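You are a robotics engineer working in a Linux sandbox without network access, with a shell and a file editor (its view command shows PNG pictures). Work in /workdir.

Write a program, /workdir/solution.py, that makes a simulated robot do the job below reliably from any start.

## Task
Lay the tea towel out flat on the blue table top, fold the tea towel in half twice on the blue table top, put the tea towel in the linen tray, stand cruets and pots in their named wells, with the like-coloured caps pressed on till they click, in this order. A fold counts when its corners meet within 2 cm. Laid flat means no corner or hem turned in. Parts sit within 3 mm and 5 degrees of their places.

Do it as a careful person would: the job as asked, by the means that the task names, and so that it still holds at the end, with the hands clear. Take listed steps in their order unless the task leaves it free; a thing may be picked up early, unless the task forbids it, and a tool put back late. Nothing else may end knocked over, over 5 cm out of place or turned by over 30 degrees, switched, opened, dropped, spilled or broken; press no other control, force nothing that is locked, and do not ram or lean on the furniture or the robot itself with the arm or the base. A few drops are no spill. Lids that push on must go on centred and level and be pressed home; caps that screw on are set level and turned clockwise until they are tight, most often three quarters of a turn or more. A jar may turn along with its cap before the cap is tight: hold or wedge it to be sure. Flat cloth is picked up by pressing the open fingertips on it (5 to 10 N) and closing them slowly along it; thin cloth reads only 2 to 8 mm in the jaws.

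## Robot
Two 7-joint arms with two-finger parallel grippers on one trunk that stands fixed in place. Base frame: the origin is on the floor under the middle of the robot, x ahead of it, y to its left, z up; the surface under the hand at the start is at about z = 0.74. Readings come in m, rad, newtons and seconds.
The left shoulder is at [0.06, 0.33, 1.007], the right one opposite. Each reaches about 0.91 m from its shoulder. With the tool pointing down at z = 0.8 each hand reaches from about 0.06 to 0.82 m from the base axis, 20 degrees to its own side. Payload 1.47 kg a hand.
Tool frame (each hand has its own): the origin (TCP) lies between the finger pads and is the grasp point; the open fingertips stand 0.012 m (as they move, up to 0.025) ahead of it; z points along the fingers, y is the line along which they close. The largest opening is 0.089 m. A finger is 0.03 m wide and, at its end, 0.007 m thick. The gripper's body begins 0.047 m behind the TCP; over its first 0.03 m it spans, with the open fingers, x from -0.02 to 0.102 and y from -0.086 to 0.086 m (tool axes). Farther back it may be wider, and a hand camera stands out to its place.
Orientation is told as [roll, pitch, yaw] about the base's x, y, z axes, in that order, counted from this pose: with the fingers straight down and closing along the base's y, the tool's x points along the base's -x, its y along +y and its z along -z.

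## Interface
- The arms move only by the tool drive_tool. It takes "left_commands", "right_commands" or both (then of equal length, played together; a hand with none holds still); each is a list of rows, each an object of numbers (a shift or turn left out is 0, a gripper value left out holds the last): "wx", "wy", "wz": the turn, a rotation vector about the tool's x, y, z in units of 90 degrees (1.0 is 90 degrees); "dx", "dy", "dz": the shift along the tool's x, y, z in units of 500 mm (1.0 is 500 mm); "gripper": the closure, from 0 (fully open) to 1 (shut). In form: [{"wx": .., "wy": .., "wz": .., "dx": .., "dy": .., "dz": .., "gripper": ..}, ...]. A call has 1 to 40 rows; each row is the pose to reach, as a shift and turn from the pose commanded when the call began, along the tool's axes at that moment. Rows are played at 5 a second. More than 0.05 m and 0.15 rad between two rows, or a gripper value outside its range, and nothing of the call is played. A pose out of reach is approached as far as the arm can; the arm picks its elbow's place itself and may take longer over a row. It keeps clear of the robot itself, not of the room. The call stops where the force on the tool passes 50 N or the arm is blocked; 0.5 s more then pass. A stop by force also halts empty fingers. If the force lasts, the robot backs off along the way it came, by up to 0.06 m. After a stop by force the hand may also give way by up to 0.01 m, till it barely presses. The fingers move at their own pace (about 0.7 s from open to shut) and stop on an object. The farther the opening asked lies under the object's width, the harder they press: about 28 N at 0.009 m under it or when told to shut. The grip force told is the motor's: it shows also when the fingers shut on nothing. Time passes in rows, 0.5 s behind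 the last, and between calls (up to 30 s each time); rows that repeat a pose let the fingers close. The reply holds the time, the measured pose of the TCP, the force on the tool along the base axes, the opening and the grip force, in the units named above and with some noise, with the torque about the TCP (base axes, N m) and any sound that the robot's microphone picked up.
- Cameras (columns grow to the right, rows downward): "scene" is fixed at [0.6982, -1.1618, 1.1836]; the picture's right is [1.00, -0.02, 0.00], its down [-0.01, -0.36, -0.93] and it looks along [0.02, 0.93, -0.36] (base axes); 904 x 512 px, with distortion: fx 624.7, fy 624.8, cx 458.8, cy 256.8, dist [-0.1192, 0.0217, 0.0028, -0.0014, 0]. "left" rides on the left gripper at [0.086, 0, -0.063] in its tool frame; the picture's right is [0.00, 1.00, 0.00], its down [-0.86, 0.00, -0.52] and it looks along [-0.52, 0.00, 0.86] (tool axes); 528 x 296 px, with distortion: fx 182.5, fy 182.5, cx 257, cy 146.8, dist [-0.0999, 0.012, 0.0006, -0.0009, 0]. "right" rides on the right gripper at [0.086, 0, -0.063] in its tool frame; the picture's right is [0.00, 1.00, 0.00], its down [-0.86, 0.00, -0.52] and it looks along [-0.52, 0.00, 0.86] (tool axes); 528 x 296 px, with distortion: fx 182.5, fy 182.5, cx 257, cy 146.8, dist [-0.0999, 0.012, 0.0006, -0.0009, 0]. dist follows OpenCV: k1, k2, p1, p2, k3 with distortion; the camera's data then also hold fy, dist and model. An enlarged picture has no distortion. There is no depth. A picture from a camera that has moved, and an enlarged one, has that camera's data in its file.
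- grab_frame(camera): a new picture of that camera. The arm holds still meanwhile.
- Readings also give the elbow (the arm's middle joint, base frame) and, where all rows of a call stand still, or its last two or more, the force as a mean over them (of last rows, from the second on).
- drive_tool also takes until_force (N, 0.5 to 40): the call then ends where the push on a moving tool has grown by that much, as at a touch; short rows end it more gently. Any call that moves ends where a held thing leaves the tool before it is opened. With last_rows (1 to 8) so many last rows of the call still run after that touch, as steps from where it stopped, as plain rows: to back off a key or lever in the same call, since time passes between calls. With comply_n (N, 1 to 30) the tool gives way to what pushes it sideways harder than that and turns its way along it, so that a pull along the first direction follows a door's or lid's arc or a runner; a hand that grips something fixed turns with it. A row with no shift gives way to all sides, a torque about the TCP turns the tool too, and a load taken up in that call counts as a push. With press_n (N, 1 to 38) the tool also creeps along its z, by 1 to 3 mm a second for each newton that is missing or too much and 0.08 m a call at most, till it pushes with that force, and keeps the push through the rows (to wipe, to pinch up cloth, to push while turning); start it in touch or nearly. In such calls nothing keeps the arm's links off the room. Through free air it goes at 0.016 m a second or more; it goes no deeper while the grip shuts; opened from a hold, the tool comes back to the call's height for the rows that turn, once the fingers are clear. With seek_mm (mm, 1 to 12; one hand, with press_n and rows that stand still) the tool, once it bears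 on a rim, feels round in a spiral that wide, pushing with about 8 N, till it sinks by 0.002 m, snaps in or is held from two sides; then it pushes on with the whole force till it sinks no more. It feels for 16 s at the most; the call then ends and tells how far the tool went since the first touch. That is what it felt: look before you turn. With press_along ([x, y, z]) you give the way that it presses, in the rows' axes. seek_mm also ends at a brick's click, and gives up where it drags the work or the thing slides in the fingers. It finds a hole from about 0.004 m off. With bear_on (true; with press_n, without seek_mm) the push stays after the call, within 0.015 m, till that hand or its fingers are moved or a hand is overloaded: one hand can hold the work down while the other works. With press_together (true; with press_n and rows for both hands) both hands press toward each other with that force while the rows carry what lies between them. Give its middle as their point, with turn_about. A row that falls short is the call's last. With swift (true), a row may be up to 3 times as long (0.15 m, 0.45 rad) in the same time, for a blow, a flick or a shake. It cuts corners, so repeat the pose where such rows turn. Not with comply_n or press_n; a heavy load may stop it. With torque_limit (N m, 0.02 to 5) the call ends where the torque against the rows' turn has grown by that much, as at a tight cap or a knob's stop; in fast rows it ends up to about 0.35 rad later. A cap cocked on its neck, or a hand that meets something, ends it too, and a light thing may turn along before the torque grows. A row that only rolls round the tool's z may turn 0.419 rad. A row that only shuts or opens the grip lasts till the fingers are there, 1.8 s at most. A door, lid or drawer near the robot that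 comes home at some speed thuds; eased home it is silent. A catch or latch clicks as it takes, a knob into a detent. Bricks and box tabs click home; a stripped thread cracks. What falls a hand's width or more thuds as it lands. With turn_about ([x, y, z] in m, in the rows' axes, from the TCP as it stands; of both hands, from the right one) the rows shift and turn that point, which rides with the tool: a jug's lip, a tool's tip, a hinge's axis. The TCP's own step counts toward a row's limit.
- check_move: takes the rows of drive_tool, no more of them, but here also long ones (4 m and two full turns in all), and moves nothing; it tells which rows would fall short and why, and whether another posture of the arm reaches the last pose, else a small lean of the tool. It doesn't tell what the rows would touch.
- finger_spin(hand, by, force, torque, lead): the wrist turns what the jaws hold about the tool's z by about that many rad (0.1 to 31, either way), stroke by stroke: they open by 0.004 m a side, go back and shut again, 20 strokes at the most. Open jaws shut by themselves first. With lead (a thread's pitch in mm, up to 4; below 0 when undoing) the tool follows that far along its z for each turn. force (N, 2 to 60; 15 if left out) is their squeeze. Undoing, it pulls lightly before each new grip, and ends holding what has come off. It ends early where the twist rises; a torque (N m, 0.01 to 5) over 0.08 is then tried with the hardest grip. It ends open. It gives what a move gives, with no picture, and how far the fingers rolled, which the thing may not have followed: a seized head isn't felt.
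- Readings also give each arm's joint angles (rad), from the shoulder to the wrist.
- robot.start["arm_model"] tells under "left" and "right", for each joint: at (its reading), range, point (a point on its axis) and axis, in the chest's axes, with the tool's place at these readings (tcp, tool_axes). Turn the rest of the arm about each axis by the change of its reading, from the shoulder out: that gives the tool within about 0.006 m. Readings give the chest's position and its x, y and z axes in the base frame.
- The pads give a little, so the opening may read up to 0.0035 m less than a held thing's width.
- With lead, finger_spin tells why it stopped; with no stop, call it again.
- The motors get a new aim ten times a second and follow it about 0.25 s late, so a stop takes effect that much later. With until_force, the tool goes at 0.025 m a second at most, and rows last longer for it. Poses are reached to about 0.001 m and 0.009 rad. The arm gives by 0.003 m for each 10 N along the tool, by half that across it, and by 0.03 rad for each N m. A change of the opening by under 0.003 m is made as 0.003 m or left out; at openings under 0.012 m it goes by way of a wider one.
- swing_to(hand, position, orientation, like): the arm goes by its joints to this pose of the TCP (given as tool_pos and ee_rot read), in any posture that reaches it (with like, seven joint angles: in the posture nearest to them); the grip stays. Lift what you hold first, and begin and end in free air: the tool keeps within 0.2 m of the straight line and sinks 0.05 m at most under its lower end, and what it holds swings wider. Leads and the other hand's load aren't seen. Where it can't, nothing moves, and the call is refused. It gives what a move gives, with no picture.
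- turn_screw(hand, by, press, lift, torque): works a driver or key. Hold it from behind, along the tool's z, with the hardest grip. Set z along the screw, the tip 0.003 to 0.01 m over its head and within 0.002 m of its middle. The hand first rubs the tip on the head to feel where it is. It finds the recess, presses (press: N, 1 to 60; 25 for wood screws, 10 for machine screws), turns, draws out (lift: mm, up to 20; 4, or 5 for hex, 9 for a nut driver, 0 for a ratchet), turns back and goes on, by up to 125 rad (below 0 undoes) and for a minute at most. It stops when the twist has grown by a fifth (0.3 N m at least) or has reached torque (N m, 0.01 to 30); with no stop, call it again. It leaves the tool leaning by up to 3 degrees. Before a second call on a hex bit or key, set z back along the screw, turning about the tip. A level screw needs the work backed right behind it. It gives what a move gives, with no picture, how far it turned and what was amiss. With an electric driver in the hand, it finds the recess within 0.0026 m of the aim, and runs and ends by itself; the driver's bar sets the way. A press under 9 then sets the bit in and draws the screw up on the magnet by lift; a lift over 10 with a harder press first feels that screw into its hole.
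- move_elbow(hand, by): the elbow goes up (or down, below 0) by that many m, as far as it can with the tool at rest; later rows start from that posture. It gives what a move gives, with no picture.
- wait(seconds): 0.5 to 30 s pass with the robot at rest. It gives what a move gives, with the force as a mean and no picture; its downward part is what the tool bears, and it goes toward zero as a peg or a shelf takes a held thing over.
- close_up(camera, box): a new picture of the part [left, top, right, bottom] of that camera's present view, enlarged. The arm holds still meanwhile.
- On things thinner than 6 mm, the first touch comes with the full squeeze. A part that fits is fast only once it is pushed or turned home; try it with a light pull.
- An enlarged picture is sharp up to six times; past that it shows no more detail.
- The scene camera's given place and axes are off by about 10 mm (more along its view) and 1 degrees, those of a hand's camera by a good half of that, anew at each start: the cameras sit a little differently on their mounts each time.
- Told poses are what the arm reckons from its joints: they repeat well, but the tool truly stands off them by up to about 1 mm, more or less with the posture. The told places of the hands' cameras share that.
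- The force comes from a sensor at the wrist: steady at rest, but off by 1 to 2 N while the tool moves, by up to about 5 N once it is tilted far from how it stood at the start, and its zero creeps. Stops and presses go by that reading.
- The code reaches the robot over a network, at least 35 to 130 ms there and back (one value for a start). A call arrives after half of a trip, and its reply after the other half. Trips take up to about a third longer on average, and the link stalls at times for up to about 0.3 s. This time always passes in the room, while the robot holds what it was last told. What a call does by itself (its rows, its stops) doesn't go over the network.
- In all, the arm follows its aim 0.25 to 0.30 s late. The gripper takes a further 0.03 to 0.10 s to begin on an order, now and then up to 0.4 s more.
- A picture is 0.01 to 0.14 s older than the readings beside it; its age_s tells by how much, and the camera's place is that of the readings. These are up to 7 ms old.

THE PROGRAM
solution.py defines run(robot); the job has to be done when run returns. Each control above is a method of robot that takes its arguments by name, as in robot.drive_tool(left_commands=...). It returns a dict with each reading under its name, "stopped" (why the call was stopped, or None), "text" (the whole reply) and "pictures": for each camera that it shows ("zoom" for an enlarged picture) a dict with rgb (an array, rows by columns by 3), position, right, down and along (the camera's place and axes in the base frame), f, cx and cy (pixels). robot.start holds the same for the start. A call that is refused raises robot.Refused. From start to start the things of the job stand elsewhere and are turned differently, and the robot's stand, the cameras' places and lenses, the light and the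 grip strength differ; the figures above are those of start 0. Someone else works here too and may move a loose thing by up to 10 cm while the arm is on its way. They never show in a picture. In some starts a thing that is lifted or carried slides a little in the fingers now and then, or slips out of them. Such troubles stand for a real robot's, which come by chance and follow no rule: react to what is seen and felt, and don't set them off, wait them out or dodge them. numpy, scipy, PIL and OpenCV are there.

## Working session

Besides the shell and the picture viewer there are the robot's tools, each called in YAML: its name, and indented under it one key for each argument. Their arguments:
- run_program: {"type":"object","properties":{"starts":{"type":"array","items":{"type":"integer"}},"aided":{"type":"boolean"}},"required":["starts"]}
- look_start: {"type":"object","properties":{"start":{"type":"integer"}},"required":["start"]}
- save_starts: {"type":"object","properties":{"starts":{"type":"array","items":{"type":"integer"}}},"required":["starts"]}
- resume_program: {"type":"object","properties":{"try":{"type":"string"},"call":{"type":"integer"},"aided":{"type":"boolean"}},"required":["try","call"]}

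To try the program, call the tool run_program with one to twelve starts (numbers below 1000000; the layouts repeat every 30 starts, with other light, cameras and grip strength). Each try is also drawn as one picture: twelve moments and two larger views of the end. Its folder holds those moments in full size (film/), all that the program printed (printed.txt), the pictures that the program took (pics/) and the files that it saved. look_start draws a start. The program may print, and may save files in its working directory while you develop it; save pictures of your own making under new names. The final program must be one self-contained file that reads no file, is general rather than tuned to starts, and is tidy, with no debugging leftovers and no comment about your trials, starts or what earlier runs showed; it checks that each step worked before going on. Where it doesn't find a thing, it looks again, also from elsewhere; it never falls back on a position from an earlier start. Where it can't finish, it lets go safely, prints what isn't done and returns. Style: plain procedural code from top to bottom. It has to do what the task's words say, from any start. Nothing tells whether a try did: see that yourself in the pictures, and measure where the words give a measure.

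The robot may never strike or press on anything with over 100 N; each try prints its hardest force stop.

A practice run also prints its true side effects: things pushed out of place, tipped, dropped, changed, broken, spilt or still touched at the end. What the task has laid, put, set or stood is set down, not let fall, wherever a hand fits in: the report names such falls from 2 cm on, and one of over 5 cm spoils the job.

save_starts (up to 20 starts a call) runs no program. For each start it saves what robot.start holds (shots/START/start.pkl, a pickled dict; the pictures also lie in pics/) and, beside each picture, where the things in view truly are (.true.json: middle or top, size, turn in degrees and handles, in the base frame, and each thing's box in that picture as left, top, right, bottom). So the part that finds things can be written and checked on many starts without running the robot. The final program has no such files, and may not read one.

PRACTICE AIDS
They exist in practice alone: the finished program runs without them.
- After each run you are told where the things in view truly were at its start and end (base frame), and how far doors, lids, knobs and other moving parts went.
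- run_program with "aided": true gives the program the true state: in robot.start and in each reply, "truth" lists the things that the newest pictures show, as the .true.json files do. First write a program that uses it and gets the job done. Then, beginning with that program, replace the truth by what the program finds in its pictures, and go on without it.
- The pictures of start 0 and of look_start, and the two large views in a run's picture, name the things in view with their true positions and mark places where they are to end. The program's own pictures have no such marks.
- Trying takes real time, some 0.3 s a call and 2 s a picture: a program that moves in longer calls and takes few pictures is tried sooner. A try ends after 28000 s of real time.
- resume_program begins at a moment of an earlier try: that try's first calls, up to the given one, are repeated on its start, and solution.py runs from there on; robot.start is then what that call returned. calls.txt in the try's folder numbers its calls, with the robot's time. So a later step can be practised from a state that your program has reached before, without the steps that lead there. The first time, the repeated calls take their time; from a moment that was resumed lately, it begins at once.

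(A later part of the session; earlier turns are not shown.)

```bash
cd /workdir && cat src/45_fold.py src/60_run.py src/80_dev.py
```

```text
# ---------------------------------------------------------------- the towel: folding it and putting it away

HALVED = np.array([TOWEL_LENGTH / 2, TOWEL_WIDTH])
QUARTERED = np.array([TOWEL_WIDTH / 2, TOWEL_LENGTH / 2])
OVERHANG = 0.021
HEM_HELD, HEM_SPAN = 0.018, 0.154
SCOOP_LEAN = 18
SCOOP_POSTURE = [-0.7, -0.3, 1.75, 2.6, 0.0, 0.3, 2.4]


def fold_by_middle(outline):
    """Pinch the flat towel across its middle, lift it so that its halves hang together, and lay it down again."""
    place, size = place_of(quad_of(outline))
    place = spot(place, (TOWEL_LENGTH - size[0]) / 2 - 0.002, 0)[:2], place[1]
    half, span, yaw = TOWEL_LENGTH / 2, TOWEL_WIDTH - 0.07, state["bay"][1]
    if pinch({hand: (spot(place, 0, SIDE[hand] * span / 2), place[1] + 90 * SIDE[hand]) for hand in HANDS}, 0.044, 8):
        raise Trouble("the towel's middle could not be pinched")
    print("GRIP", [gap_of(hand) for hand in HANDS])  #dev
    span = distance(tip_of("left"), tip_of("right")) - 0.003
    trail(span, [(-half / 4, half + 0.015)], place=place, step=0.03)
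    edge, azimuths = along_bay(state["table"][0][0]), {hand: yaw + 90 * SIDE[hand] for hand in HANDS}
    trail(span, [(edge - 0.05, half + 0.015), (edge - 0.05, half - 0.06)], azimuths, step=0.04)
    trail(span, [(half - 0.08, 0.05), (half - 0.01, 0.012)], azimuths, step=0.025)
    open_ahead(HANDS, 0.05 * heading(yaw), 0.06)


def slide(size, places):
    """Move the folded towel, of this size along and across, from place to place under two fingertips."""
    def poses(place, height):
        return {hand: touch_pose(hand, spot(place, SIDE[hand] * (0.05 - size[0] / 2), SIDE[hand] * (size[1] / 2 - 0.04)),
                                 place[1] + 30 + 40 * SIDE[hand], height) for hand in HANDS}

    lengths = [max(distance(a[0], b[0]) / 0.012, abs(b[1] - a[1]) / 4.3, 1) for a, b in zip(places, places[1:])]
    marks = np.cumsum([0] + lengths)
    stations = np.concatenate([np.zeros(3), np.linspace(0, marks[-1], min(35, 3 + int(marks[-1]))), marks[[-1, -1]]])
    way = np.array([np.interp(stations, marks, values) for values in np.array([(*centre, yaw) for centre, yaw in places]).T]).T
    fly(poses(places[0], 0.04), gap=0.0)
    travel({hand: [pose] for hand, pose in poses(places[0], 0.007).items()}, step=0.02)
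    play({hand: [(poses((station[:2], station[2]), 0.007 + 0.0001 * (i % 2))[hand], None) for i, station in enumerate(way)]
          for hand in HANDS}, press_n=3)
    rise(HANDS, SAFE_HEIGHT)


def roomy_centre(ahead, wish, points):
    """The centre this far ahead, and as near `wish` aside as may be, about which these points stay clear of everything."""
    return max((np.array([ahead, aside]) for aside in np.arange(-0.2, 0.15, 0.005)),
               key=lambda centre: min(room_for(points + [*centre, 0], []), 0.015) - 0.05 * abs(centre[1] - wish))


def offer_at_edge(outline):
    """Give the folded towel a quarter turn and slide it till its near side overhangs the table's edge; gives its place and size."""
    place, size = place_of(quad_of(outline))
    place, size = (place[0], place[1] - 90), size[::-1]
    front, radius = state["table"][0][0], np.hypot(*size) / 2
    turned = [(roomy_centre(front + radius - 0.015, place[0][1], ring(np.zeros(2), radius)), 0)]
    swept = [above((along, across), height) for along in np.linspace(-0.5, 0.5, 12) * size[0]
             for across, height in ((size[1] / 2, 0), (-size[1] / 2, 0), (-0.2, 0.085))]
    aside = roomy_centre(front + size[0] / 2 - OVERHANG, 0, np.array(swept))[1]
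    for _ in range(4):
        goal = np.array([front + size[0] / 2 - OVERHANG, aside])
        lag = np.clip((goal[0] - (turned or [place])[0][0][0]) / 4, -0.003, 0.003)
        slide(size, [place, *turned, (goal + [lag, 0], 0)])
        quad = quad_of(look_down_on(goal + [0.02, 0], size[0] / 2 + 0.1))
        front, yaw, turned = state["table"][0][0], place_of(quad)[0][1], []
        place = quad[2:].mean(axis=0) - size[0] / 2 * heading(yaw), yaw
        overhangs, aside = front - rectangle(place[0], size, yaw)[:2, 0], place[0][1]
        print("OVERHANG", overhangs, size, yaw, aside); mismatch()  #dev
        if np.abs(overhangs - OVERHANG).max() < 0.005:
            return place, size
    raise Trouble("the towel could not be slid to the table's edge")


def hem_pose(hand, tip, slant, tilt=0):
    """The pose for a hem that lies across, leaning to the left by `slant`, and forward by `tilt` or as far as the reach asks."""
    axes = lean(tilt, 0) @ lean(slant, 90) @ attitude(90 * SIDE[hand])
    pose = tip - FINGERTIP * axes[:, 2], axes
    return hem_pose(hand, tip, slant, tilt + 2) if too_far(hand, pose, 0.595) and tilt < 40 else pose


def scoop(hems, slant=0.0):
    """Raise the overhanging side on one finger of each hand, at these points of it, and close the jaws on all its layers."""
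    wide = 0.084

    def pose(hand, push, height, gap=wide):
        """With the lower fingertip at this height, and so far ahead of where its pad first meets the hem."""
        position, axes = hem_pose(hand, above(hems[hand][:2] + [0.006 + push, 0], height), slant, SCOOP_LEAN)
        return position + axes @ [0, SIDE[hand] * gap / 2, 0.013 * (gap / FULL_GAP) ** 3.8], axes

    for hand in hems:
        swing(hand, pose(hand, 0.015, 0.15), SCOOP_POSTURE)
    travel({hand: [pose(hand, -0.013, 0.01), pose(hand, -0.011, -0.017)] for hand in hems}, step=0.03, gap=wide)
    way = [(-0.004, -0.018), (0.002, -0.018), (0.005, -0.016), (0.006, -0.01), (0.008, -0.003), (0.01, 0.004), (0.012, 0.011), (0.015, 0.017)]
    way = [(*station, wide) for station in way] + [(0.015, 0.018, gap) for gap in np.linspace(wide, 0, 18)]
    play({hand: [(pose(hand, *station), station[2]) for station in way] for hand in hems})
    set_gap(list(hems), 0.0)
    print("GRIP", [gap_of(hand) for hand in hems]); peek([state["table"][0][0] + 0.03, min(h[1] for h in hems.values()) - 0.03], 50)  #dev
    check_holds(*hems)


def far_corner(hand, place, size):
    """Where the far corner on a hand's side lies, now that the towel has been stirred."""
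    expected = spot(place, size[0] / 2, SIDE[hand] * size[1] / 2)[:2]
    picture = enlargement(hand, ring(expected, 0.08))
    DEV["shots"].append(dict(picture, tag="arc", truth=DEV["truth"], place=place, size=size))  #dev
    corner = corner_toward(towel_outline(picture, expected, 0.1), place[1] + 45 * SIDE[hand])[0]
    print("FAR", hand, np.round(1000 * (corner - expected), 1))  #dev
    return corner if distance(corner, expected) < 0.03 else expected


def fold_by_hem(place, size):
    """Take the halved towel by its overhanging side and lay that on its far side.

    Off the middle of the table the hands lean sideways, or the nearer arm would meet its own shoulder."""
    shift = -np.clip(place[0][1], -0.012, 0.012)
    slant = 100 * (place[0][1] + shift)

    def tips(origin, along, height):
        return {hand: spot(origin, along, shift + SIDE[hand] * HEM_SPAN / 2, height) for hand in HANDS}

    def lead(origin, stations, step):
        travel({hand: [hem_pose(hand, tips(origin, along, height)[hand], slant) for along, height in stations] for hand in HANDS}, step=step)
        check_holds(*HANDS)

    scoop(tips(place, -size[0] / 2, 0), slant)
    taken = (tip_of("left") + tip_of("right"))[:2] / 2 - [0, shift]
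    lead(place, [(-0.07, 0.083), (0, 0.13)], 0.025)
    far = np.mean([far_corner(hand, place, size) for hand in HANDS], axis=0)
    yaw = bearing(far - taken)
    print("AIM", yaw, size[0] - distance(far, taken))  #dev
    lead((far - HEM_HELD * heading(yaw), 2 * yaw - place[1]), [(-0.075, 0.097), (-0.027, 0.052), (-0.003, 0.02)], 0.02)
    peek(spot(place, 0.08, -0.12), 70)  #dev
    open_ahead(HANDS, 0.05 * heading(yaw), 0.04)


def put_in_tray(place, size):
    """Take the packet by its overhanging side, and draw it over the rim into the tray."""
    tray, length = state["tray"], size[0] - HEM_HELD
    rest("right")
    scoop({"left": spot(place, -size[0] / 2, 0)})
    carry({"left": [(spot(place, (share - 1) * length / 2, 0, share * (length + 0.07)), 90) for share in (0.4, 1)]}, step=0.03)
    swing("left", tip_pose("left", spot(tray, -0.22, 0, length + 0.07), tray[1] - 90), [0, -0.5, 0, 2.2, 0, 1.3, -1.5])
    check_holds("left")
    seen = find_tray([snapshot("left")])
    print("TRAY", tray, seen)  #dev
    if seen and distance(seen[0], tray[0]) > 0.02:
        state["tray"] = tray = seen
    carry({"left": [(spot(tray, along, 0, height), tray[1] - 90) for along, height in ((-0.21, length + 0.01), (-0.1, 0.18), (-0.02, 0.115))]},
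          step=0.025)
    carry({"left": [(spot(tray, along, 0, height), tray[1] - 90) for along, height in ((0.045, 0.05), (0.09, 0.022))]}, step=0.02)
    check_holds("left")
    open_ahead(["left"], 0.022 * heading(tray[1]), 0.03)


def confirm_in_tray():
    tray = state["tray"]
    fly({"left": view_pose("left", tray[0] - [0, 0.08], 0.4, 0)}, gap=FULL_GAP)
    picture = enlargement("left", ring(tray[0], 0.22))
    DEV["shots"].append(dict(picture, tag="tray", truth=DEV["truth"]))  #dev
    outline = towel_outline(picture, tray[0], 0.3)
    if clear_of(outline, tray, TRAY_SIZE).max() > 0:
        raise Trouble("the towel is not wholly in the tray")
    confirm(outline, QUARTERED, 0.018, 0.02, "the towel has come undone in the tray")


def put_towel_away(outline):
    """Spread the towel, fold it twice and lay it in the tray; where a step fails, begin again."""
    for attempt in range(8):
        try:
            if attempt:
                outline = regain_towel()
            print("STAGE flatten")  #dev
            spread_towel(HANDS[1 - attempt % 2], outline)
            outline = look_down_on(bay(0.24, 0), 0.33)
            confirm(outline, (TOWEL_LENGTH, TOWEL_WIDTH), 0.02, 0.026, "the towel does not lie flat")
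            print("STAGE fold1")  #dev
            fold_by_middle(outline)
            outline = look_down_on(bay(0.14, 0), 0.26)
            confirm(outline, HALVED, 0.005, 0.018, "the corners of the first fold do not meet")
            print("STAGE fold2")  #dev
            place, size = offer_at_edge(outline)
            fold_by_hem(place, size)
            outline = look_down_on(spot(place, 0.08, 0), 0.22)
            confirm(outline, QUARTERED, np.array([0.006, 0.011]), 0.016, "the corners of the second fold do not meet")
            print("STAGE tray")  #dev
            put_in_tray(*offer_at_edge(outline))
            return confirm_in_tray()
        except Trouble as trouble:
            print(f"Beginning the towel again: {trouble}.")
            peek()  #dev
            if time.time() - DEV["t0"] > DEV.get("limit", 1e9): raise Trouble("late")  #dev
    raise Trouble("the towel could not be folded and put away")




# ---------------------------------------------------------------- the job

def do_job():
    for hand in ("right", "left"):
        rest(hand)
    survey()
    plan_bay()
    outline = find_towel()
    state["heap"] = outline[::4]
    make_room()
    state["heap"] = []
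    DEV["cloth"] = 1; print("STATE", repr({k: state[k] for k in ("mount", "bay", "table", "tray", "stand", "blue", "things")}).replace("\n", ""))  #dev
    put_towel_away(outline)
    DEV["cloth"] = 0; print("STAGE items")  #dev
    state["done"].append("tea towel")
    fill_stand()


def run(robot):
    robot = dev_start(robot)  #dev
    state.update(robot=robot, reading=robot.start, mount={hand: np.zeros(6) for hand in HANDS},
                 things={}, heap=[], wells=None, done=[], taken=None)
    for step in (do_job, put_down):
        try:
            step()
        except Trouble as trouble:
            print(f"Stopped: {trouble}.")
    missing = [name for name in ("tea towel", *SHAPE) if name not in state["done"]]
    print("Not done: " + ", ".join(missing) + "." if missing else "The job is done.")
    dev_end()  #dev
import time, builtins, pickle
DEV = {"t0": time.time(), "n": 0, "log": None, "k": 0}
np.set_printoptions(precision=3, suppress=True, linewidth=200)
def print(*a):
    if DEV["log"] is None: DEV["log"] = open("log.txt", "w")
    builtins.print(*a, file=DEV["log"], flush=True)
IDS = {(0.54, 0.03, 1.03): 0, (0.44, 0.16, 1.02): 1, (0.46, 0.05, 0.99): 2, (0.38, 0.07, 1.06): 3, (0.46, 0.02, 1.06): 4, (0.45, 0.09, 0.99): 5, (0.46, 0.2, 0.99): 6, (0.45, 0.11, 0.99): 7, (0.36, 0.14, 1.09): 8, (0.5, 0.08, 0.98): 9, (0.51, 0.1, 1.03): 10, (0.38, 0.07, 1.09): 11, (0.39, 0.03, 1.08): 12, (0.44, 0.14, 1.06): 13, (0.44, 0.15, 1.02): 14, (0.46, -0.0, 1.01): 15, (0.39, 0.05, 1.06): 16, (0.39, 0.06, 1.07): 17, (0.46, 0.07, 1.03): 18, (0.39, 0.05, 1.08): 19, (0.49, 0.1, 1.01): 20, (0.44, 0.14, 0.99): 21, (0.58, 0.22, 0.99): 22, (0.44, 0.16, 1.03): 23, (0.39, 0.03, 1.05): 24, (0.39, 0.05, 1.09): 25, (0.49, 0.1, 1.04): 26, (0.46, 0.04, 0.99): 27, (0.45, 0.09, 1.03): 28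, (0.46, 0.02, 1.05): 29}
class Spy:
    def __init__(self, robot):
        self.robot = robot; self.start = robot.start; self.Refused = robot.Refused
        DEV["all"] = {t["name"] + "_top" * ("top" in t): t for t in robot.start.get("truth", [])}; DEV["truth"] = list(DEV["all"].values())
        if "left_tool_pos" in robot.start:
            DEV["id"] = min(IDS.items(), key=lambda kv: np.linalg.norm(np.array(kv[0]) - robot.start["left_tool_pos"]))[1]
    def __getattr__(self, name):
        def go(**kw):
            import inspect
            who = [f.function for f in inspect.stack()[1:7] if f.function not in ("call", "play", "travel", "carry", "go", "run", "<module>")][:2]
            r = getattr(self.robot, name)(**kw); DEV["n"] += 1
            o = "%d %s" % (DEV["n"], "<".join(who))
            if "left_tool_pos" in r:
                o += " t%.0f/%.0f" % (r["t"], time.time() - DEV["t0"])
                for h in HANDS:
                    if h + "_commands" in kw or kw.get("hand") == h:
                        o += " %s%s F%s g%.1f/%.0f" % (h[0].upper(), np.round(np.array(r[h + "_tool_pos"]) * 1000).astype(int).tolist(), np.round(r[h + "_force"]).astype(int).tolist(), r[h + "_finger_gap"] * 1000, r[h + "_grip_force"])
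                        if DEV.get("joints") or (h == "left" and r["left_elbow"][1] > 0.36): o += " E%s J%s" % (np.round(np.array(r[h + "_elbow"]) * 1000).astype(int).tolist(), np.round(np.degrees(r[h + "_joint angles"])).astype(int).tolist())
                if r["stopped"]: o += " STOP " + r["stopped"][:90]
                for l in r["text"].split("\n"):
                    if "out of reach" in l or "heard" in l: o += " !!" + l[:170]
                for t in r.get("truth") or []:
                    if t["name"] == "tea towel" and "bay" in state and DEV.get("cloth"):
                        c = np.array(t["own_corners"]); c = np.c_[in_bay(c), c[:, 2] - TABLE_Z]
                        o += " C%s o%.2f" % (np.round(c * 1000).astype(int).tolist(), t["lies_open"])
                print(o.replace(", ", ","))
            if r.get("truth"):
                DEV["all"].update({t["name"] + "_top" * ("top" in t): t for t in r["truth"]}); DEV["truth"] = list(DEV["all"].values())
            return r
        return go
def peek(at=None, w=200):
    if "scene" not in state["robot"].start["pictures"]: return state["robot"].grab_frame(camera="scene")
    pic = dict(state["robot"].start["pictures"]["scene"], hand="scene"); state["mount"]["scene"] = np.zeros(6)
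    u = project(pic, above(bay(0.2, 0) if at is None else at, 0))
    x, y = int(np.clip(u[0] - w, 0, 903 - 2 * w)), int(np.clip(u[1] - w * 0.9, 0, 511 - w * 1.13))
    state["robot"].close_up(camera="scene", box=[x, y, x + 2 * w, int(y + w * 1.13)])
def show(picture, centre, radius, contour):
    im = flatten(picture, picture["rgb"], centre, radius, CLOTH_CELL, 0.002)[0][..., ::-1].copy()
    im[contour[:, 1], contour[:, 0]] = (0, 255, 0)
    for t in DEV.get("truth", []):
        if t["name"] == "tea towel":
            for i, c in enumerate(t["own_corners"]):
                p = (int((centre[1] + radius - c[1]) / CLOTH_CELL), int((centre[0] + radius - c[0]) / CLOTH_CELL))
                cv2.circle(im, p, 3, (0, 255, 255), 1); cv2.putText(im, str(i), p, 0, 0.5, (0, 255, 255))
    cv2.imwrite("o%03d.png" % DEV["n"], im)
def miss(name, place):
    t = DEV["all"].get(name.replace(" cap", " cruet cap"))
    return None if t is None else np.round((place[:2] - np.array(t["centre"][:2])) * 1000, 1)
def report(tag):
    print("TRUTH", tag, " ".join("%s%s/%s" % (n[:3], np.round(np.array(t["centre"]) * 1000).astype(int).tolist(), t.get("tilt")) for n, t in DEV["all"].items() if "cruet" in n or "pot" in n).replace(", ", ","))
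def towel():
    return next(t for t in DEV["truth"] if t["name"] == "tea towel")
def mismatch():
    c = np.array(towel()["own_corners"])[:, :2]
    print("MATCH", [np.round((in_bay(c[i]) - in_bay(c[j])) * 1000).astype(int).tolist() for i, j in ((0, 3), (1, 2))], "max", round(1000 * max(distance(a, b) for a in c for b in c)))
def dev_start(robot):
    robot = Spy(robot); DEV["shots"] = []; DEV["top"] = DEV.get("id", 1) % 4 == 0; DEV["limit"] = 2600
    return robot
def dev_end():
    report("end"); mismatch()
    pickle.dump(DEV.get("shots"), open("shots.pkl", "wb"))
```

```bash
cd /workdir && cat src/30_find.py src/35_survey.py
```

```text
# ---------------------------------------------------------------- finding things

CRUET = dict(radius=0.021, height=0.102, shoulder=0.07, grip=0.05, rims=((0.102, 0.0053), (0.102, 0.0075), (0.07, 0.021)),
             profile=((0, 0.021), (0.07, 0.021), (0.087, 0.0095), (0.102, 0.0075)))
POT = dict(radius=0.018, height=0.06, shoulder=0.05, grip=0.031, rims=((0.06, 0.012), (0.05, 0.018)),
           profile=((0, 0.018), (0.05, 0.018), (0.06, 0.012)))
CAP = dict(radius=0.0135, height=0.02, shoulder=0.02, grip=0.004, rims=((0.02, 0.0133),),
           profile=((0, 0.0135), (0.02, 0.0135)))
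SHAPE = {"oil cruet": CRUET, "vinegar cruet": CRUET, "salt pot": POT, "pepper pot": POT, "green cap": CAP, "purple cap": CAP}
COLOUR = {"oil cruet": "green", "vinegar cruet": "purple", "salt pot": "cream", "pepper pot": "dark",
          "green cap": "green", "purple cap": "purple"}
TABLE_SIZE = (0.69, 1.09)
TRAY_SIZE, TRAY_HEIGHT, TRAY_FLOOR = (0.32, 0.24), 0.05, 0.005
STAND_SIZE, STAND_HEIGHT, WELL_FLOOR = (0.132, 0.14), 0.024, 0.007
WELL_COLUMN, WELL_ROWS, LABEL_ROWS = 0.033, (0.04, -0.03), (0.008, -0.059)


def ramp(values, low, high):
    return np.clip((values - low) / (high - low), 0, 1)


def likeness(picture, colour):
    """How well each pixel fits a named colour, from 0 to 1."""
    red, blue, light = np.moveaxis(tints(picture), -1, 0)
    hue, chroma = np.degrees(np.arctan2(blue, red)), np.hypot(red, blue)
    green = ramp(chroma, 0.15, 0.3) * ramp(np.abs(hue + 100), 36, 26)
    purple = ramp(chroma, 0.14, 0.26) * ramp(np.abs(hue - 35), 45, 32)
    if colour == "dark":
        step = int(picture["f"] / 22)
        around = cv2.resize(ndimage.percentile_filter(light[::step, ::step], 65, size=13), light.shape[::-1])
        return ramp(around - light, 0.25, 0.75) * (1 - green) * (1 - purple) * ramp(red, 0.7, 0.5)
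    if colour == "cream":
        return ramp(chroma, 0.2, 0.3) * ramp(chroma, 0.68, 0.58) * ramp(np.abs(hue + 57), 22, 14) * ramp(light, -0.95, -0.7)
    if colour == "wood":
        return ramp(np.abs(hue + 50), 24, 16)
    if colour == "blue":
        return ramp(red - blue, 0.3, 0.18) * ramp(chroma, 0.28, 0.2) * ramp(light, -1.2, -0.9)
    fit = green if colour == "green" else purple
    return np.maximum(fit, ndimage.binary_fill_holes(fit > 0.5))


def mean_seen(samples, enough=0.5):
    """The mean, for each row of sampled points, over the views that show enough of the row."""
    total = weight = 0
    for values, seen in samples:
        counts = seen.mean(axis=-1) >= enough
        total = total + counts * (values * seen).sum(axis=-1) / np.maximum(seen.sum(axis=-1), 1)
        weight = weight + counts
    return total / np.maximum(weight, 1)


def find_table(pictures):
    """The near right and the far left corner of the blue top."""
    views = [flatten(picture, likeness(picture, "blue"), (0.62, -0.3), 0.5, 0.003) for picture in pictures]
    labels = ndimage.label(tidy(mean_seen([(blue[..., None], seen[..., None]) for blue, seen, _ in views]) > 0.5, 5))[0]
    blue, grid = labels == 1 + np.argmax(np.bincount(labels.ravel())[1:]), views[0][2]
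    fronts = np.where(blue, grid[..., 0], 9).min(axis=0)[blue.sum(axis=0) > 50]
    rights = np.where(blue, grid[..., 1], 9).min(axis=1)[blue.sum(axis=1) > 50]
    corner = np.array([np.percentile(fronts, 35), np.percentile(rights, 35)])
    return corner, corner + TABLE_SIZE


def on_table(points, margin):
    low, high = np.array(state["table"])
    return np.all((points[..., :2] > low + margin) & (points[..., :2] < high - margin), axis=-1)


def local(points, place):
    """Points in the axes of a place, which is (centre, yaw)."""
    return (np.asarray(points)[..., :2] - place[0]) @ np.stack([heading(place[1]), heading(place[1] + 90)], axis=1)


def spot(place, along, across, height=0.0):
    return above(place[0] + along * heading(place[1]) + across * heading(place[1] + 90), height)


def clear_of(points, place, size):
    """How far points lie outside a rectangle."""
    beyond = np.abs(local(points, place)) - np.array(size) / 2
    return np.linalg.norm(np.maximum(beyond, 0), axis=-1) + np.minimum(beyond.max(axis=-1), 0)


def floor_at(place):
    """The height of what a thing at this place stands on."""
    if clear_of(place, state["tray"], TRAY_SIZE) < 0:
        return TRAY_FLOOR
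    if not state["wells"] or clear_of(place, state["stand"], STAND_SIZE) > 0:
        return 0.0
    return WELL_FLOOR if min(distance(local(place, state["stand"]), well) for well in state["wells"].values()) < 0.006 else STAND_HEIGHT


def refine(score, start, reach, step):
    """The best parameters on ever finer grids round `start`, and their score."""
    best, reach, step = np.array(start, float), np.array(reach, float), np.array(step, float)
    for _ in range(3):
        trials = best + np.array(list(itertools.product(*[np.arange(-r, r + s / 2, s) for r, s in zip(reach, step)])))
        scores = score(trials)
        best, reach, step = trials[np.argmax(scores)], step, step / 3
    return best, scores.max()


def placed(points, trials):
    """A model's points at each of many places (x, y, yaw)."""
    return np.einsum("tij,pj->tpi", about_z(trials[:, 2:]), points) + (trials * [1, 1, 0])[:, None]


def table_points(step, margin=0.0):
    low, high = state["table"]
    return np.stack(np.meshgrid(*[np.arange(a + margin, b - margin, step) for a, b in zip(low, high)]), axis=-1).reshape(-1, 2)


def tinted(pictures, images, places, height):
    """Those of the places at which, at this height, some picture shows the colour."""
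    points = np.column_stack([places, np.full(len(places), TABLE_Z + height)])[None]
    return places[np.max([np.prod(sample(picture, image, points), axis=0)[0] for picture, image in zip(pictures, images)], axis=0) > 0.2]


def find_wooden(pictures, size, height, chroma, places):
    """Where among these places a wooden rectangle of this size and depth of colour lies, or None."""
    images = [likeness(picture, "wood") * ramp(np.linalg.norm(tints(picture)[..., :2], axis=-1), chroma - 0.06, chroma + 0.06)
              for picture in pictures]
    shares = np.linspace(-1, 1, 5)
    border = np.array([(a, b) for a in shares for b in shares if max(abs(a), abs(b)) == 1])
    inner, outer = [np.array([above(point, height) for margin in margins for point in border * (np.array(size) / 2 + margin)])
                    for margins in ((-0.003, -0.01, -0.025), (0.003, 0.01, 0.025))]

    def score(trials):
        insides, outsides = [[sample(picture, image, placed(points, trials)) for picture, image in zip(pictures, images)]
                             for points in (inner, outer)]
        return mean_seen(insides, 0.7) - mean_seen(outsides)

    trials = np.array([(*place, yaw) for place in tinted(pictures, images, places, height) for yaw in range(-90, 90, 10)])
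    if len(trials) == 0:
        return None
    best, fit = refine(score, trials[np.argmax(score(trials))], [0.016, 0.016, 9], [0.004, 0.004, 3])
    DEV["score"] = fit  #dev
    return (best[:2], best[2]) if fit > 0.55 else None


def find_tray(pictures):
    return find_wooden(pictures, TRAY_SIZE, TRAY_HEIGHT, 0.5, table_points(0.015, 0.11))


def find_stand(pictures):
    places = table_points(0.01, 0.05)
    return find_wooden(pictures, STAND_SIZE, STAND_HEIGHT, 0.3, places[clear_of(places, state["tray"], TRAY_SIZE) > 0.06])


def contrast(picture, image, inner, outer):
    """How sharply the image changes between pairs of points, as a mean over each row of pairs."""
    (one, seen), (two, _) = sample(picture, image, inner), sample(picture, image, outer)
    return mean_seen([(np.sqrt(np.linalg.norm(one - two, axis=-1)), seen)], 0.2)


def fit_stand(picture, place):
    """The stand's exact place, by where its outline parts wood from table."""
    colours, camera = cv2.GaussianBlur(tints(picture)[..., :2], (0, 0), 1.0), camera_of(picture)[0]
    inner, outer = [], []
    for normal in np.array([(1, 0), (0, 1), (-1, 0), (0, -1)]):
        middle = normal * STAND_SIZE / 2
        height = 0.0 if (local(camera, place) - middle) @ normal > 0 else STAND_HEIGHT
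        for share in np.linspace(-0.058, 0.058, 14):
            inner.append([*(middle + share * normal[::-1] - 0.0009 * normal), TABLE_Z + height])
            outer.append([*(middle + share * normal[::-1] + 0.0009 * normal), TABLE_Z + height])

    best, score = refine(lambda trials: contrast(picture, colours, placed(inner, trials), placed(outer, trials)),
                         [*place[0], place[1]], [0.012, 0.012, 8], [0.0015, 0.0015, 1.6])
    return (best[:2], best[2]), score


def read_labels(picture, place):
    """Turn the stand's place till its labels lie under its wells; tell the wells apart by the length of their names."""
    light = log_colours(picture["rgb"])[..., 2]

    def lettering(turned, column, row):
        patch = [[spot(turned, column + x, row + y, STAND_HEIGHT) for x in np.arange(-0.026, 0.0261, 0.001)]
                 for y in np.arange(-0.004, 0.0041, 0.001)]
        return (sample(picture, light, np.array(patch))[0] > wood + 0.4).any(axis=0).mean()

    top, seen, grid = flatten(picture, light, place[0], 0.06, 0.002, STAND_HEIGHT)
    wood = np.percentile(top[seen & (clear_of(grid, place, STAND_SIZE) < 0)], 65)
    readings = []
    for turn in (0, 90, 180, 270):
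        turned = (place[0], wrap(place[1] + turn))
        readings.append((np.array([[lettering(turned, side * WELL_COLUMN, row) for side in (-1, 1)] for row in LABEL_ROWS]), turned))
    lengths, place = max(readings, key=lambda reading: reading[0].min() + reading[0].mean())
    if lengths.min() < 0.2:
        raise Trouble("the names on the stand cannot be read")
    wells = {}
    for row, pair, names in zip(WELL_ROWS, lengths, (("oil cruet", "vinegar cruet"), ("salt pot", "pepper pot"))):
        wells.update({name: (WELL_COLUMN * (2 * side - 1), row) for name, side in zip(names, np.argsort(pair))})
    return place, wells


def behind_others(camera, points, name):
    """Which points line up, for a camera, with a taller thing whose place is known."""
    hidden = np.zeros(points.shape[:-1], bool)
    for other, place in state["things"].items():
        shape = SHAPE[other]
        if shape["height"] > SHAPE[name]["height"]:
            for height in np.linspace(0, shape["height"], 6):
                crossing = camera + (points - camera) * (camera[2] - TABLE_Z - height) / (camera[2] - points[..., 2:])
                hidden |= np.linalg.norm(crossing[..., :2] - place, axis=-1) < shape["radius"] * (1.15 if height < 0.09 else 0.7)
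    return hidden


def upright_fit(picture, image, name, places, floor):
    """For each place, how a thing standing there stands out in a likeness image, sampled over its body."""
    shape, camera = SHAPE[name], camera_of(picture)[0]
    radius, heights = shape["radius"], floor + shape["shoulder"] * np.array([0.2, 0.5, 0.8, 1.0])
    away = (places - camera[:2]) / (np.linalg.norm(places - camera[:2], axis=1, keepdims=True) + 1e-9)

    def values(offsets):
        points = np.stack([np.column_stack([places + ahead * away + aside * away[:, ::-1] * [1, -1], np.full(len(places), TABLE_Z + z)])
                           for ahead, aside, z in offsets], axis=1)
        found, seen = sample(picture, image, points)
        return found, seen & ~behind_others(camera, points, name)

    inside, seen = values([(0, side * 0.65 * radius, z) for z in heights for side in (-1, 0, 1)]
                          + [(-0.65 * radius, 0, heights[0]), (0.65 * radius, 0, heights[-1]), (0, 0, floor + 0.9 * shape["height"])])
    wide = radius + 0.006
    outside = values([(0, side * wide, z) for z in heights[1:] for side in (-1, 1)]
                     + [(-wide, 0, floor), (wide, 0, floor + shape["height"])] * 2)[0]
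    return inside - outside.mean(axis=1, keepdims=True), seen


def find_thing(pictures, name, near=(0.62, -0.2), reach=0.5, least=0.55, floor=0.0):
    """Where, within reach of a point, a thing is on the open table or, with a floor, on the stand; else None."""
    images = [likeness(picture, COLOUR[name]) for picture in pictures]
    places = table_points(0.003, -0.01)
    beside_stand = clear_of(places, state["stand"], STAND_SIZE)
    places = places[(np.linalg.norm(places - near, axis=1) < reach) & (clear_of(places, state["tray"], TRAY_SIZE) > 0.005)
                    & (beside_stand < 0 if floor else beside_stand > 0.005)]
    places = tinted(pictures, images, places, floor + SHAPE[name]["height"] / 3) if len(places) else places
    if len(places) == 0:
        return None
    scores = mean_seen([upright_fit(picture, image, name, places, floor) for picture, image in zip(pictures, images)], 0.6)
    best = (scores > scores.max() - 0.06) & (np.linalg.norm(places - places[np.argmax(scores)], axis=1) < 0.025)
    DEV["score"] = scores.max()  #dev
    return places[best].mean(axis=0) if scores.max() > least else None


def fit_upright(picture, name, place, floor=0.0):
    """The exact place of a round thing, by its rims and its outline."""
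    shape, colours = SHAPE[name], log_colours(picture["rgb"])
    facing = bearing(camera_of(picture)[0][:2] - place)
    marks = [(height, radius, angle) for height, radius in shape["rims"] for angle in range(0, 360, 10)]
    marks += [(height, shape["radius"], facing + angle) for height in np.linspace(0.4, 1, 8) * shape["shoulder"] for angle in (-85, 85)]
    marks += [(0, shape["radius"], facing + angle) for angle in range(-80, 81, 10) if floor == 0]
    inner, outer = [np.array([above((radius + offset) * heading(angle), floor + height) for height, radius, angle in marks])
                    for offset in (-0.0007, 0.0007)]

    def score(trials):
        shifts = np.column_stack([trials, np.zeros(len(trials))])[:, None]
        return contrast(picture, colours, inner + shifts, outer + shifts)

    return refine(score, place, [0.0099, 0.0099], [0.0009, 0.0009])[0]


def covered(picture, image, name, place, top):
    """The values of an image that a thing covers, with its middle over this place and its top end pointing this way."""
    shape = SHAPE[name]
    middle = above(place, floor_at(place) + (shape["height"] / 2 if top[2] else shape["radius"]))
    circle = CIRCLE @ np.linalg.svd([top])[2][1:]
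    rings = project(picture, np.array([middle + (along - shape["height"] / 2) * top + radius * circle
                                       for along, radius in shape["profile"]])).round().astype(np.int32)
    mask = np.zeros(image.shape, np.uint8)
    for pair in zip(rings, rings[1:]):
        cv2.fillConvexPoly(mask, cv2.convexHull(np.vstack(pair)), 1)
    return image[mask > 0]


def fit_resting(picture, name, near):
    """The place of a thing that may stand, lie or be upside down, and the way its top end points; None if nothing fits."""
    image, shape = likeness(picture, COLOUR[name]), SHAPE[name]

    def top_of(trial):
        return np.append(heading(trial[2]), 0) if len(trial) == 3 else UP

    def score(trials):
        return np.array([(covered(picture, image, name, trial[:2], top_of(trial)) - 0.5).sum() for trial in trials])

    reach = shape["height"] / 2
    fits = [refine(score, near, [0.012, 0.012], [0.004, 0.004]), refine(score, [*near, 0], [reach, reach, 180], [reach / 3, reach / 3, 30])]
    fits.append(refine(score, fits[1][0] + [0, 0, 180], [0.012, 0.012, 8], [0.004, 0.004, 4]))
    best = max(fits, key=lambda fit: fit[1] * (1.03 if len(fit[0]) == 2 else 1))[0]
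    place, top = best[:2], top_of(best)
    values = covered(picture, image, name, place, top)
    rim, hollow = [sample(picture, log_colours(picture["rgb"])[..., 2], ring(place, radius, floor_at(place) + CAP["height"]))[0]
                   for radius in (0.011, 0.006)]
    DEV["rest"] = round(fits[1][1] / fits[0][1], 2), round(fits[2][1] / fits[0][1], 2), round(values.mean(), 2), round(float(np.median(rim) - np.percentile(hollow, 30)), 2)  #dev
    if values.sum() <= values.size / 2:
        return None
    return place, -top if shape is CAP and top[2] and np.median(rim) - np.percentile(hollow, 30) > 0.25 else top


# ---------------------------------------------------------------- getting to know the table

def search(hand, what, find, pictures=()):
    """Look from one place after another till `find` makes the thing out in the pictures."""
    found = find(pictures) if pictures else None
    for ahead, aside, height, azimuth in ((0.6, 0.33, 0.5, 0), (0.5, 0.42, 0.36, 70), (0.5, 0.15, 0.36, -70), (0.72, 0.3, 0.36, 0)):
        if found is not None:
            return found
        fly({hand: view_pose(hand, (ahead, min(aside * SIDE[hand], 0.24)), height, azimuth)})
        found = find([snapshot(hand)])
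    if found is None:
        raise Trouble(f"the {what} is not to be seen")
    return found


def close_view(hand, name):
    shape, place = SHAPE[name], state["things"][name]
    return enlargement(hand, np.vstack([ring(place, shape["radius"] + 0.025, floor_at(place) + height) for height in (0, shape["height"])]))


def measure(picture, name):
    """The exact place of a thing that stands about where it was last seen, or None."""
    floor = floor_at(state["things"][name])
    rough = find_thing([picture], name, state["things"][name], 0.025, floor=floor)
    return None if rough is None else fit_upright(picture, name, rough, floor)


def sightings(hand, names):
    """The direction, in the camera's axes, to the top of each of these things that the hand can see."""
    for name in names:
        picture = close_view(hand, name)
        place = measure(picture, name)
        DEV.setdefault("shots", []).append(dict(picture, tag="cal " + name, truth=DEV.get("truth")))  #dev
        if place is not None:
            origin, axes = camera_of(picture)
            yield name, picture, unit((above(place, SHAPE[name]["height"]) - origin) @ axes)


def fit_mounts(seen):
    """Work out how the cameras sit on their mounts, so that all sightings agree on where the things stand."""
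    names = list(state["things"])
    start = np.concatenate([np.zeros(12)] + [state["things"][name] for name in names])
    leeway = ([0.008] * 3 + [0.015] * 3) * 2 + [0.05] * 2 * len(names)

    def unpack(values):
        return dict(zip(HANDS, values[:12].reshape(2, 6))), dict(zip(names, values[12:].reshape(-1, 2)))

    def misses(values):
        mounts, places = unpack(values)
        found = [(values - start) / leeway]
        for name, picture, direction in seen:
            origin, axes = camera_of(picture, mounts[picture["hand"]])
            found.append((unit((above(places[name], SHAPE[name]["height"]) - origin) @ axes) - direction) / 0.0015)
        return np.concatenate(found)

    values = start
    for loss in ("soft_l1", "cauchy"):
        values = least_squares(misses, values, loss=loss, x_scale=0.01).x
    print("CAL", len(seen), np.round(np.linalg.norm(misses(values)[len(start):].reshape(-1, 3), axis=1) * 1.5).astype(int).tolist(), np.round(values[:12] * 1000))  #dev
    state["mount"], state["things"] = unpack(values)


def calibrate():
    """Look at the small things from several sides with each hand, and correct the cameras by that."""
    seen = []
    for hand, count, middle in (("right", 6, (0.45, -0.33)), ("left", 3, (0.45, 0.0))):
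        names = sorted(SHAPE, key=lambda name: distance(state["things"][name], middle))[:count]
        centre = np.mean([state["things"][name] for name in names[:count - 1]], axis=0)
        for azimuth, height in ((70, 0.28), (-20, 0.42), (-100, 0.28)):
            fly({hand: view_pose(hand, centre, height, azimuth)})
            seen += sightings(hand, names)
        rest(hand)
    fit_mounts(seen)


def locate_tray(pictures=()):
    centre = search("left", "linen tray", find_tray, pictures)[0]
    fly({"left": view_pose("left", (centre[0] - 0.02, min(centre[1], state["table"][1][1] - 0.27)), 0.45, 0)})
    state["tray"] = search("left", "linen tray", find_tray, [snapshot("left")])


def survey():
    """Find the table, the tray, the stand and the small things."""
    pictures = {hand: [] for hand in HANDS}
    for ahead, height in ((0.62, 0.55), (0.56, 0.32)):
        fly({hand: view_pose(hand, (ahead, aside), height, 0) for hand, aside in (("left", 0.24), ("right", -0.33))})
        for hand in HANDS:
            pictures[hand].append(snapshot(hand))
    state["lens"] = {hand: pictures[hand][0] for hand in HANDS}
    state["blue"] = {hand: table_colour(pictures[hand][0]) for hand in HANDS}
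    state["table"] = find_table(pictures["right"])
    state["tray"] = search("left", "linen tray", find_tray, pictures["left"])
    state["stand"] = search("right", "cruet stand", find_stand, pictures["right"])
    for name in SHAPE:
        state["things"][name] = search("right", name, lambda views: find_thing(views, name), pictures["right"])
    calibrate()
    state["table"] = find_table(pictures["right"])
    state["stand"] = find_stand(pictures["right"]) or state["stand"]
    locate_tray(pictures["left"])
```

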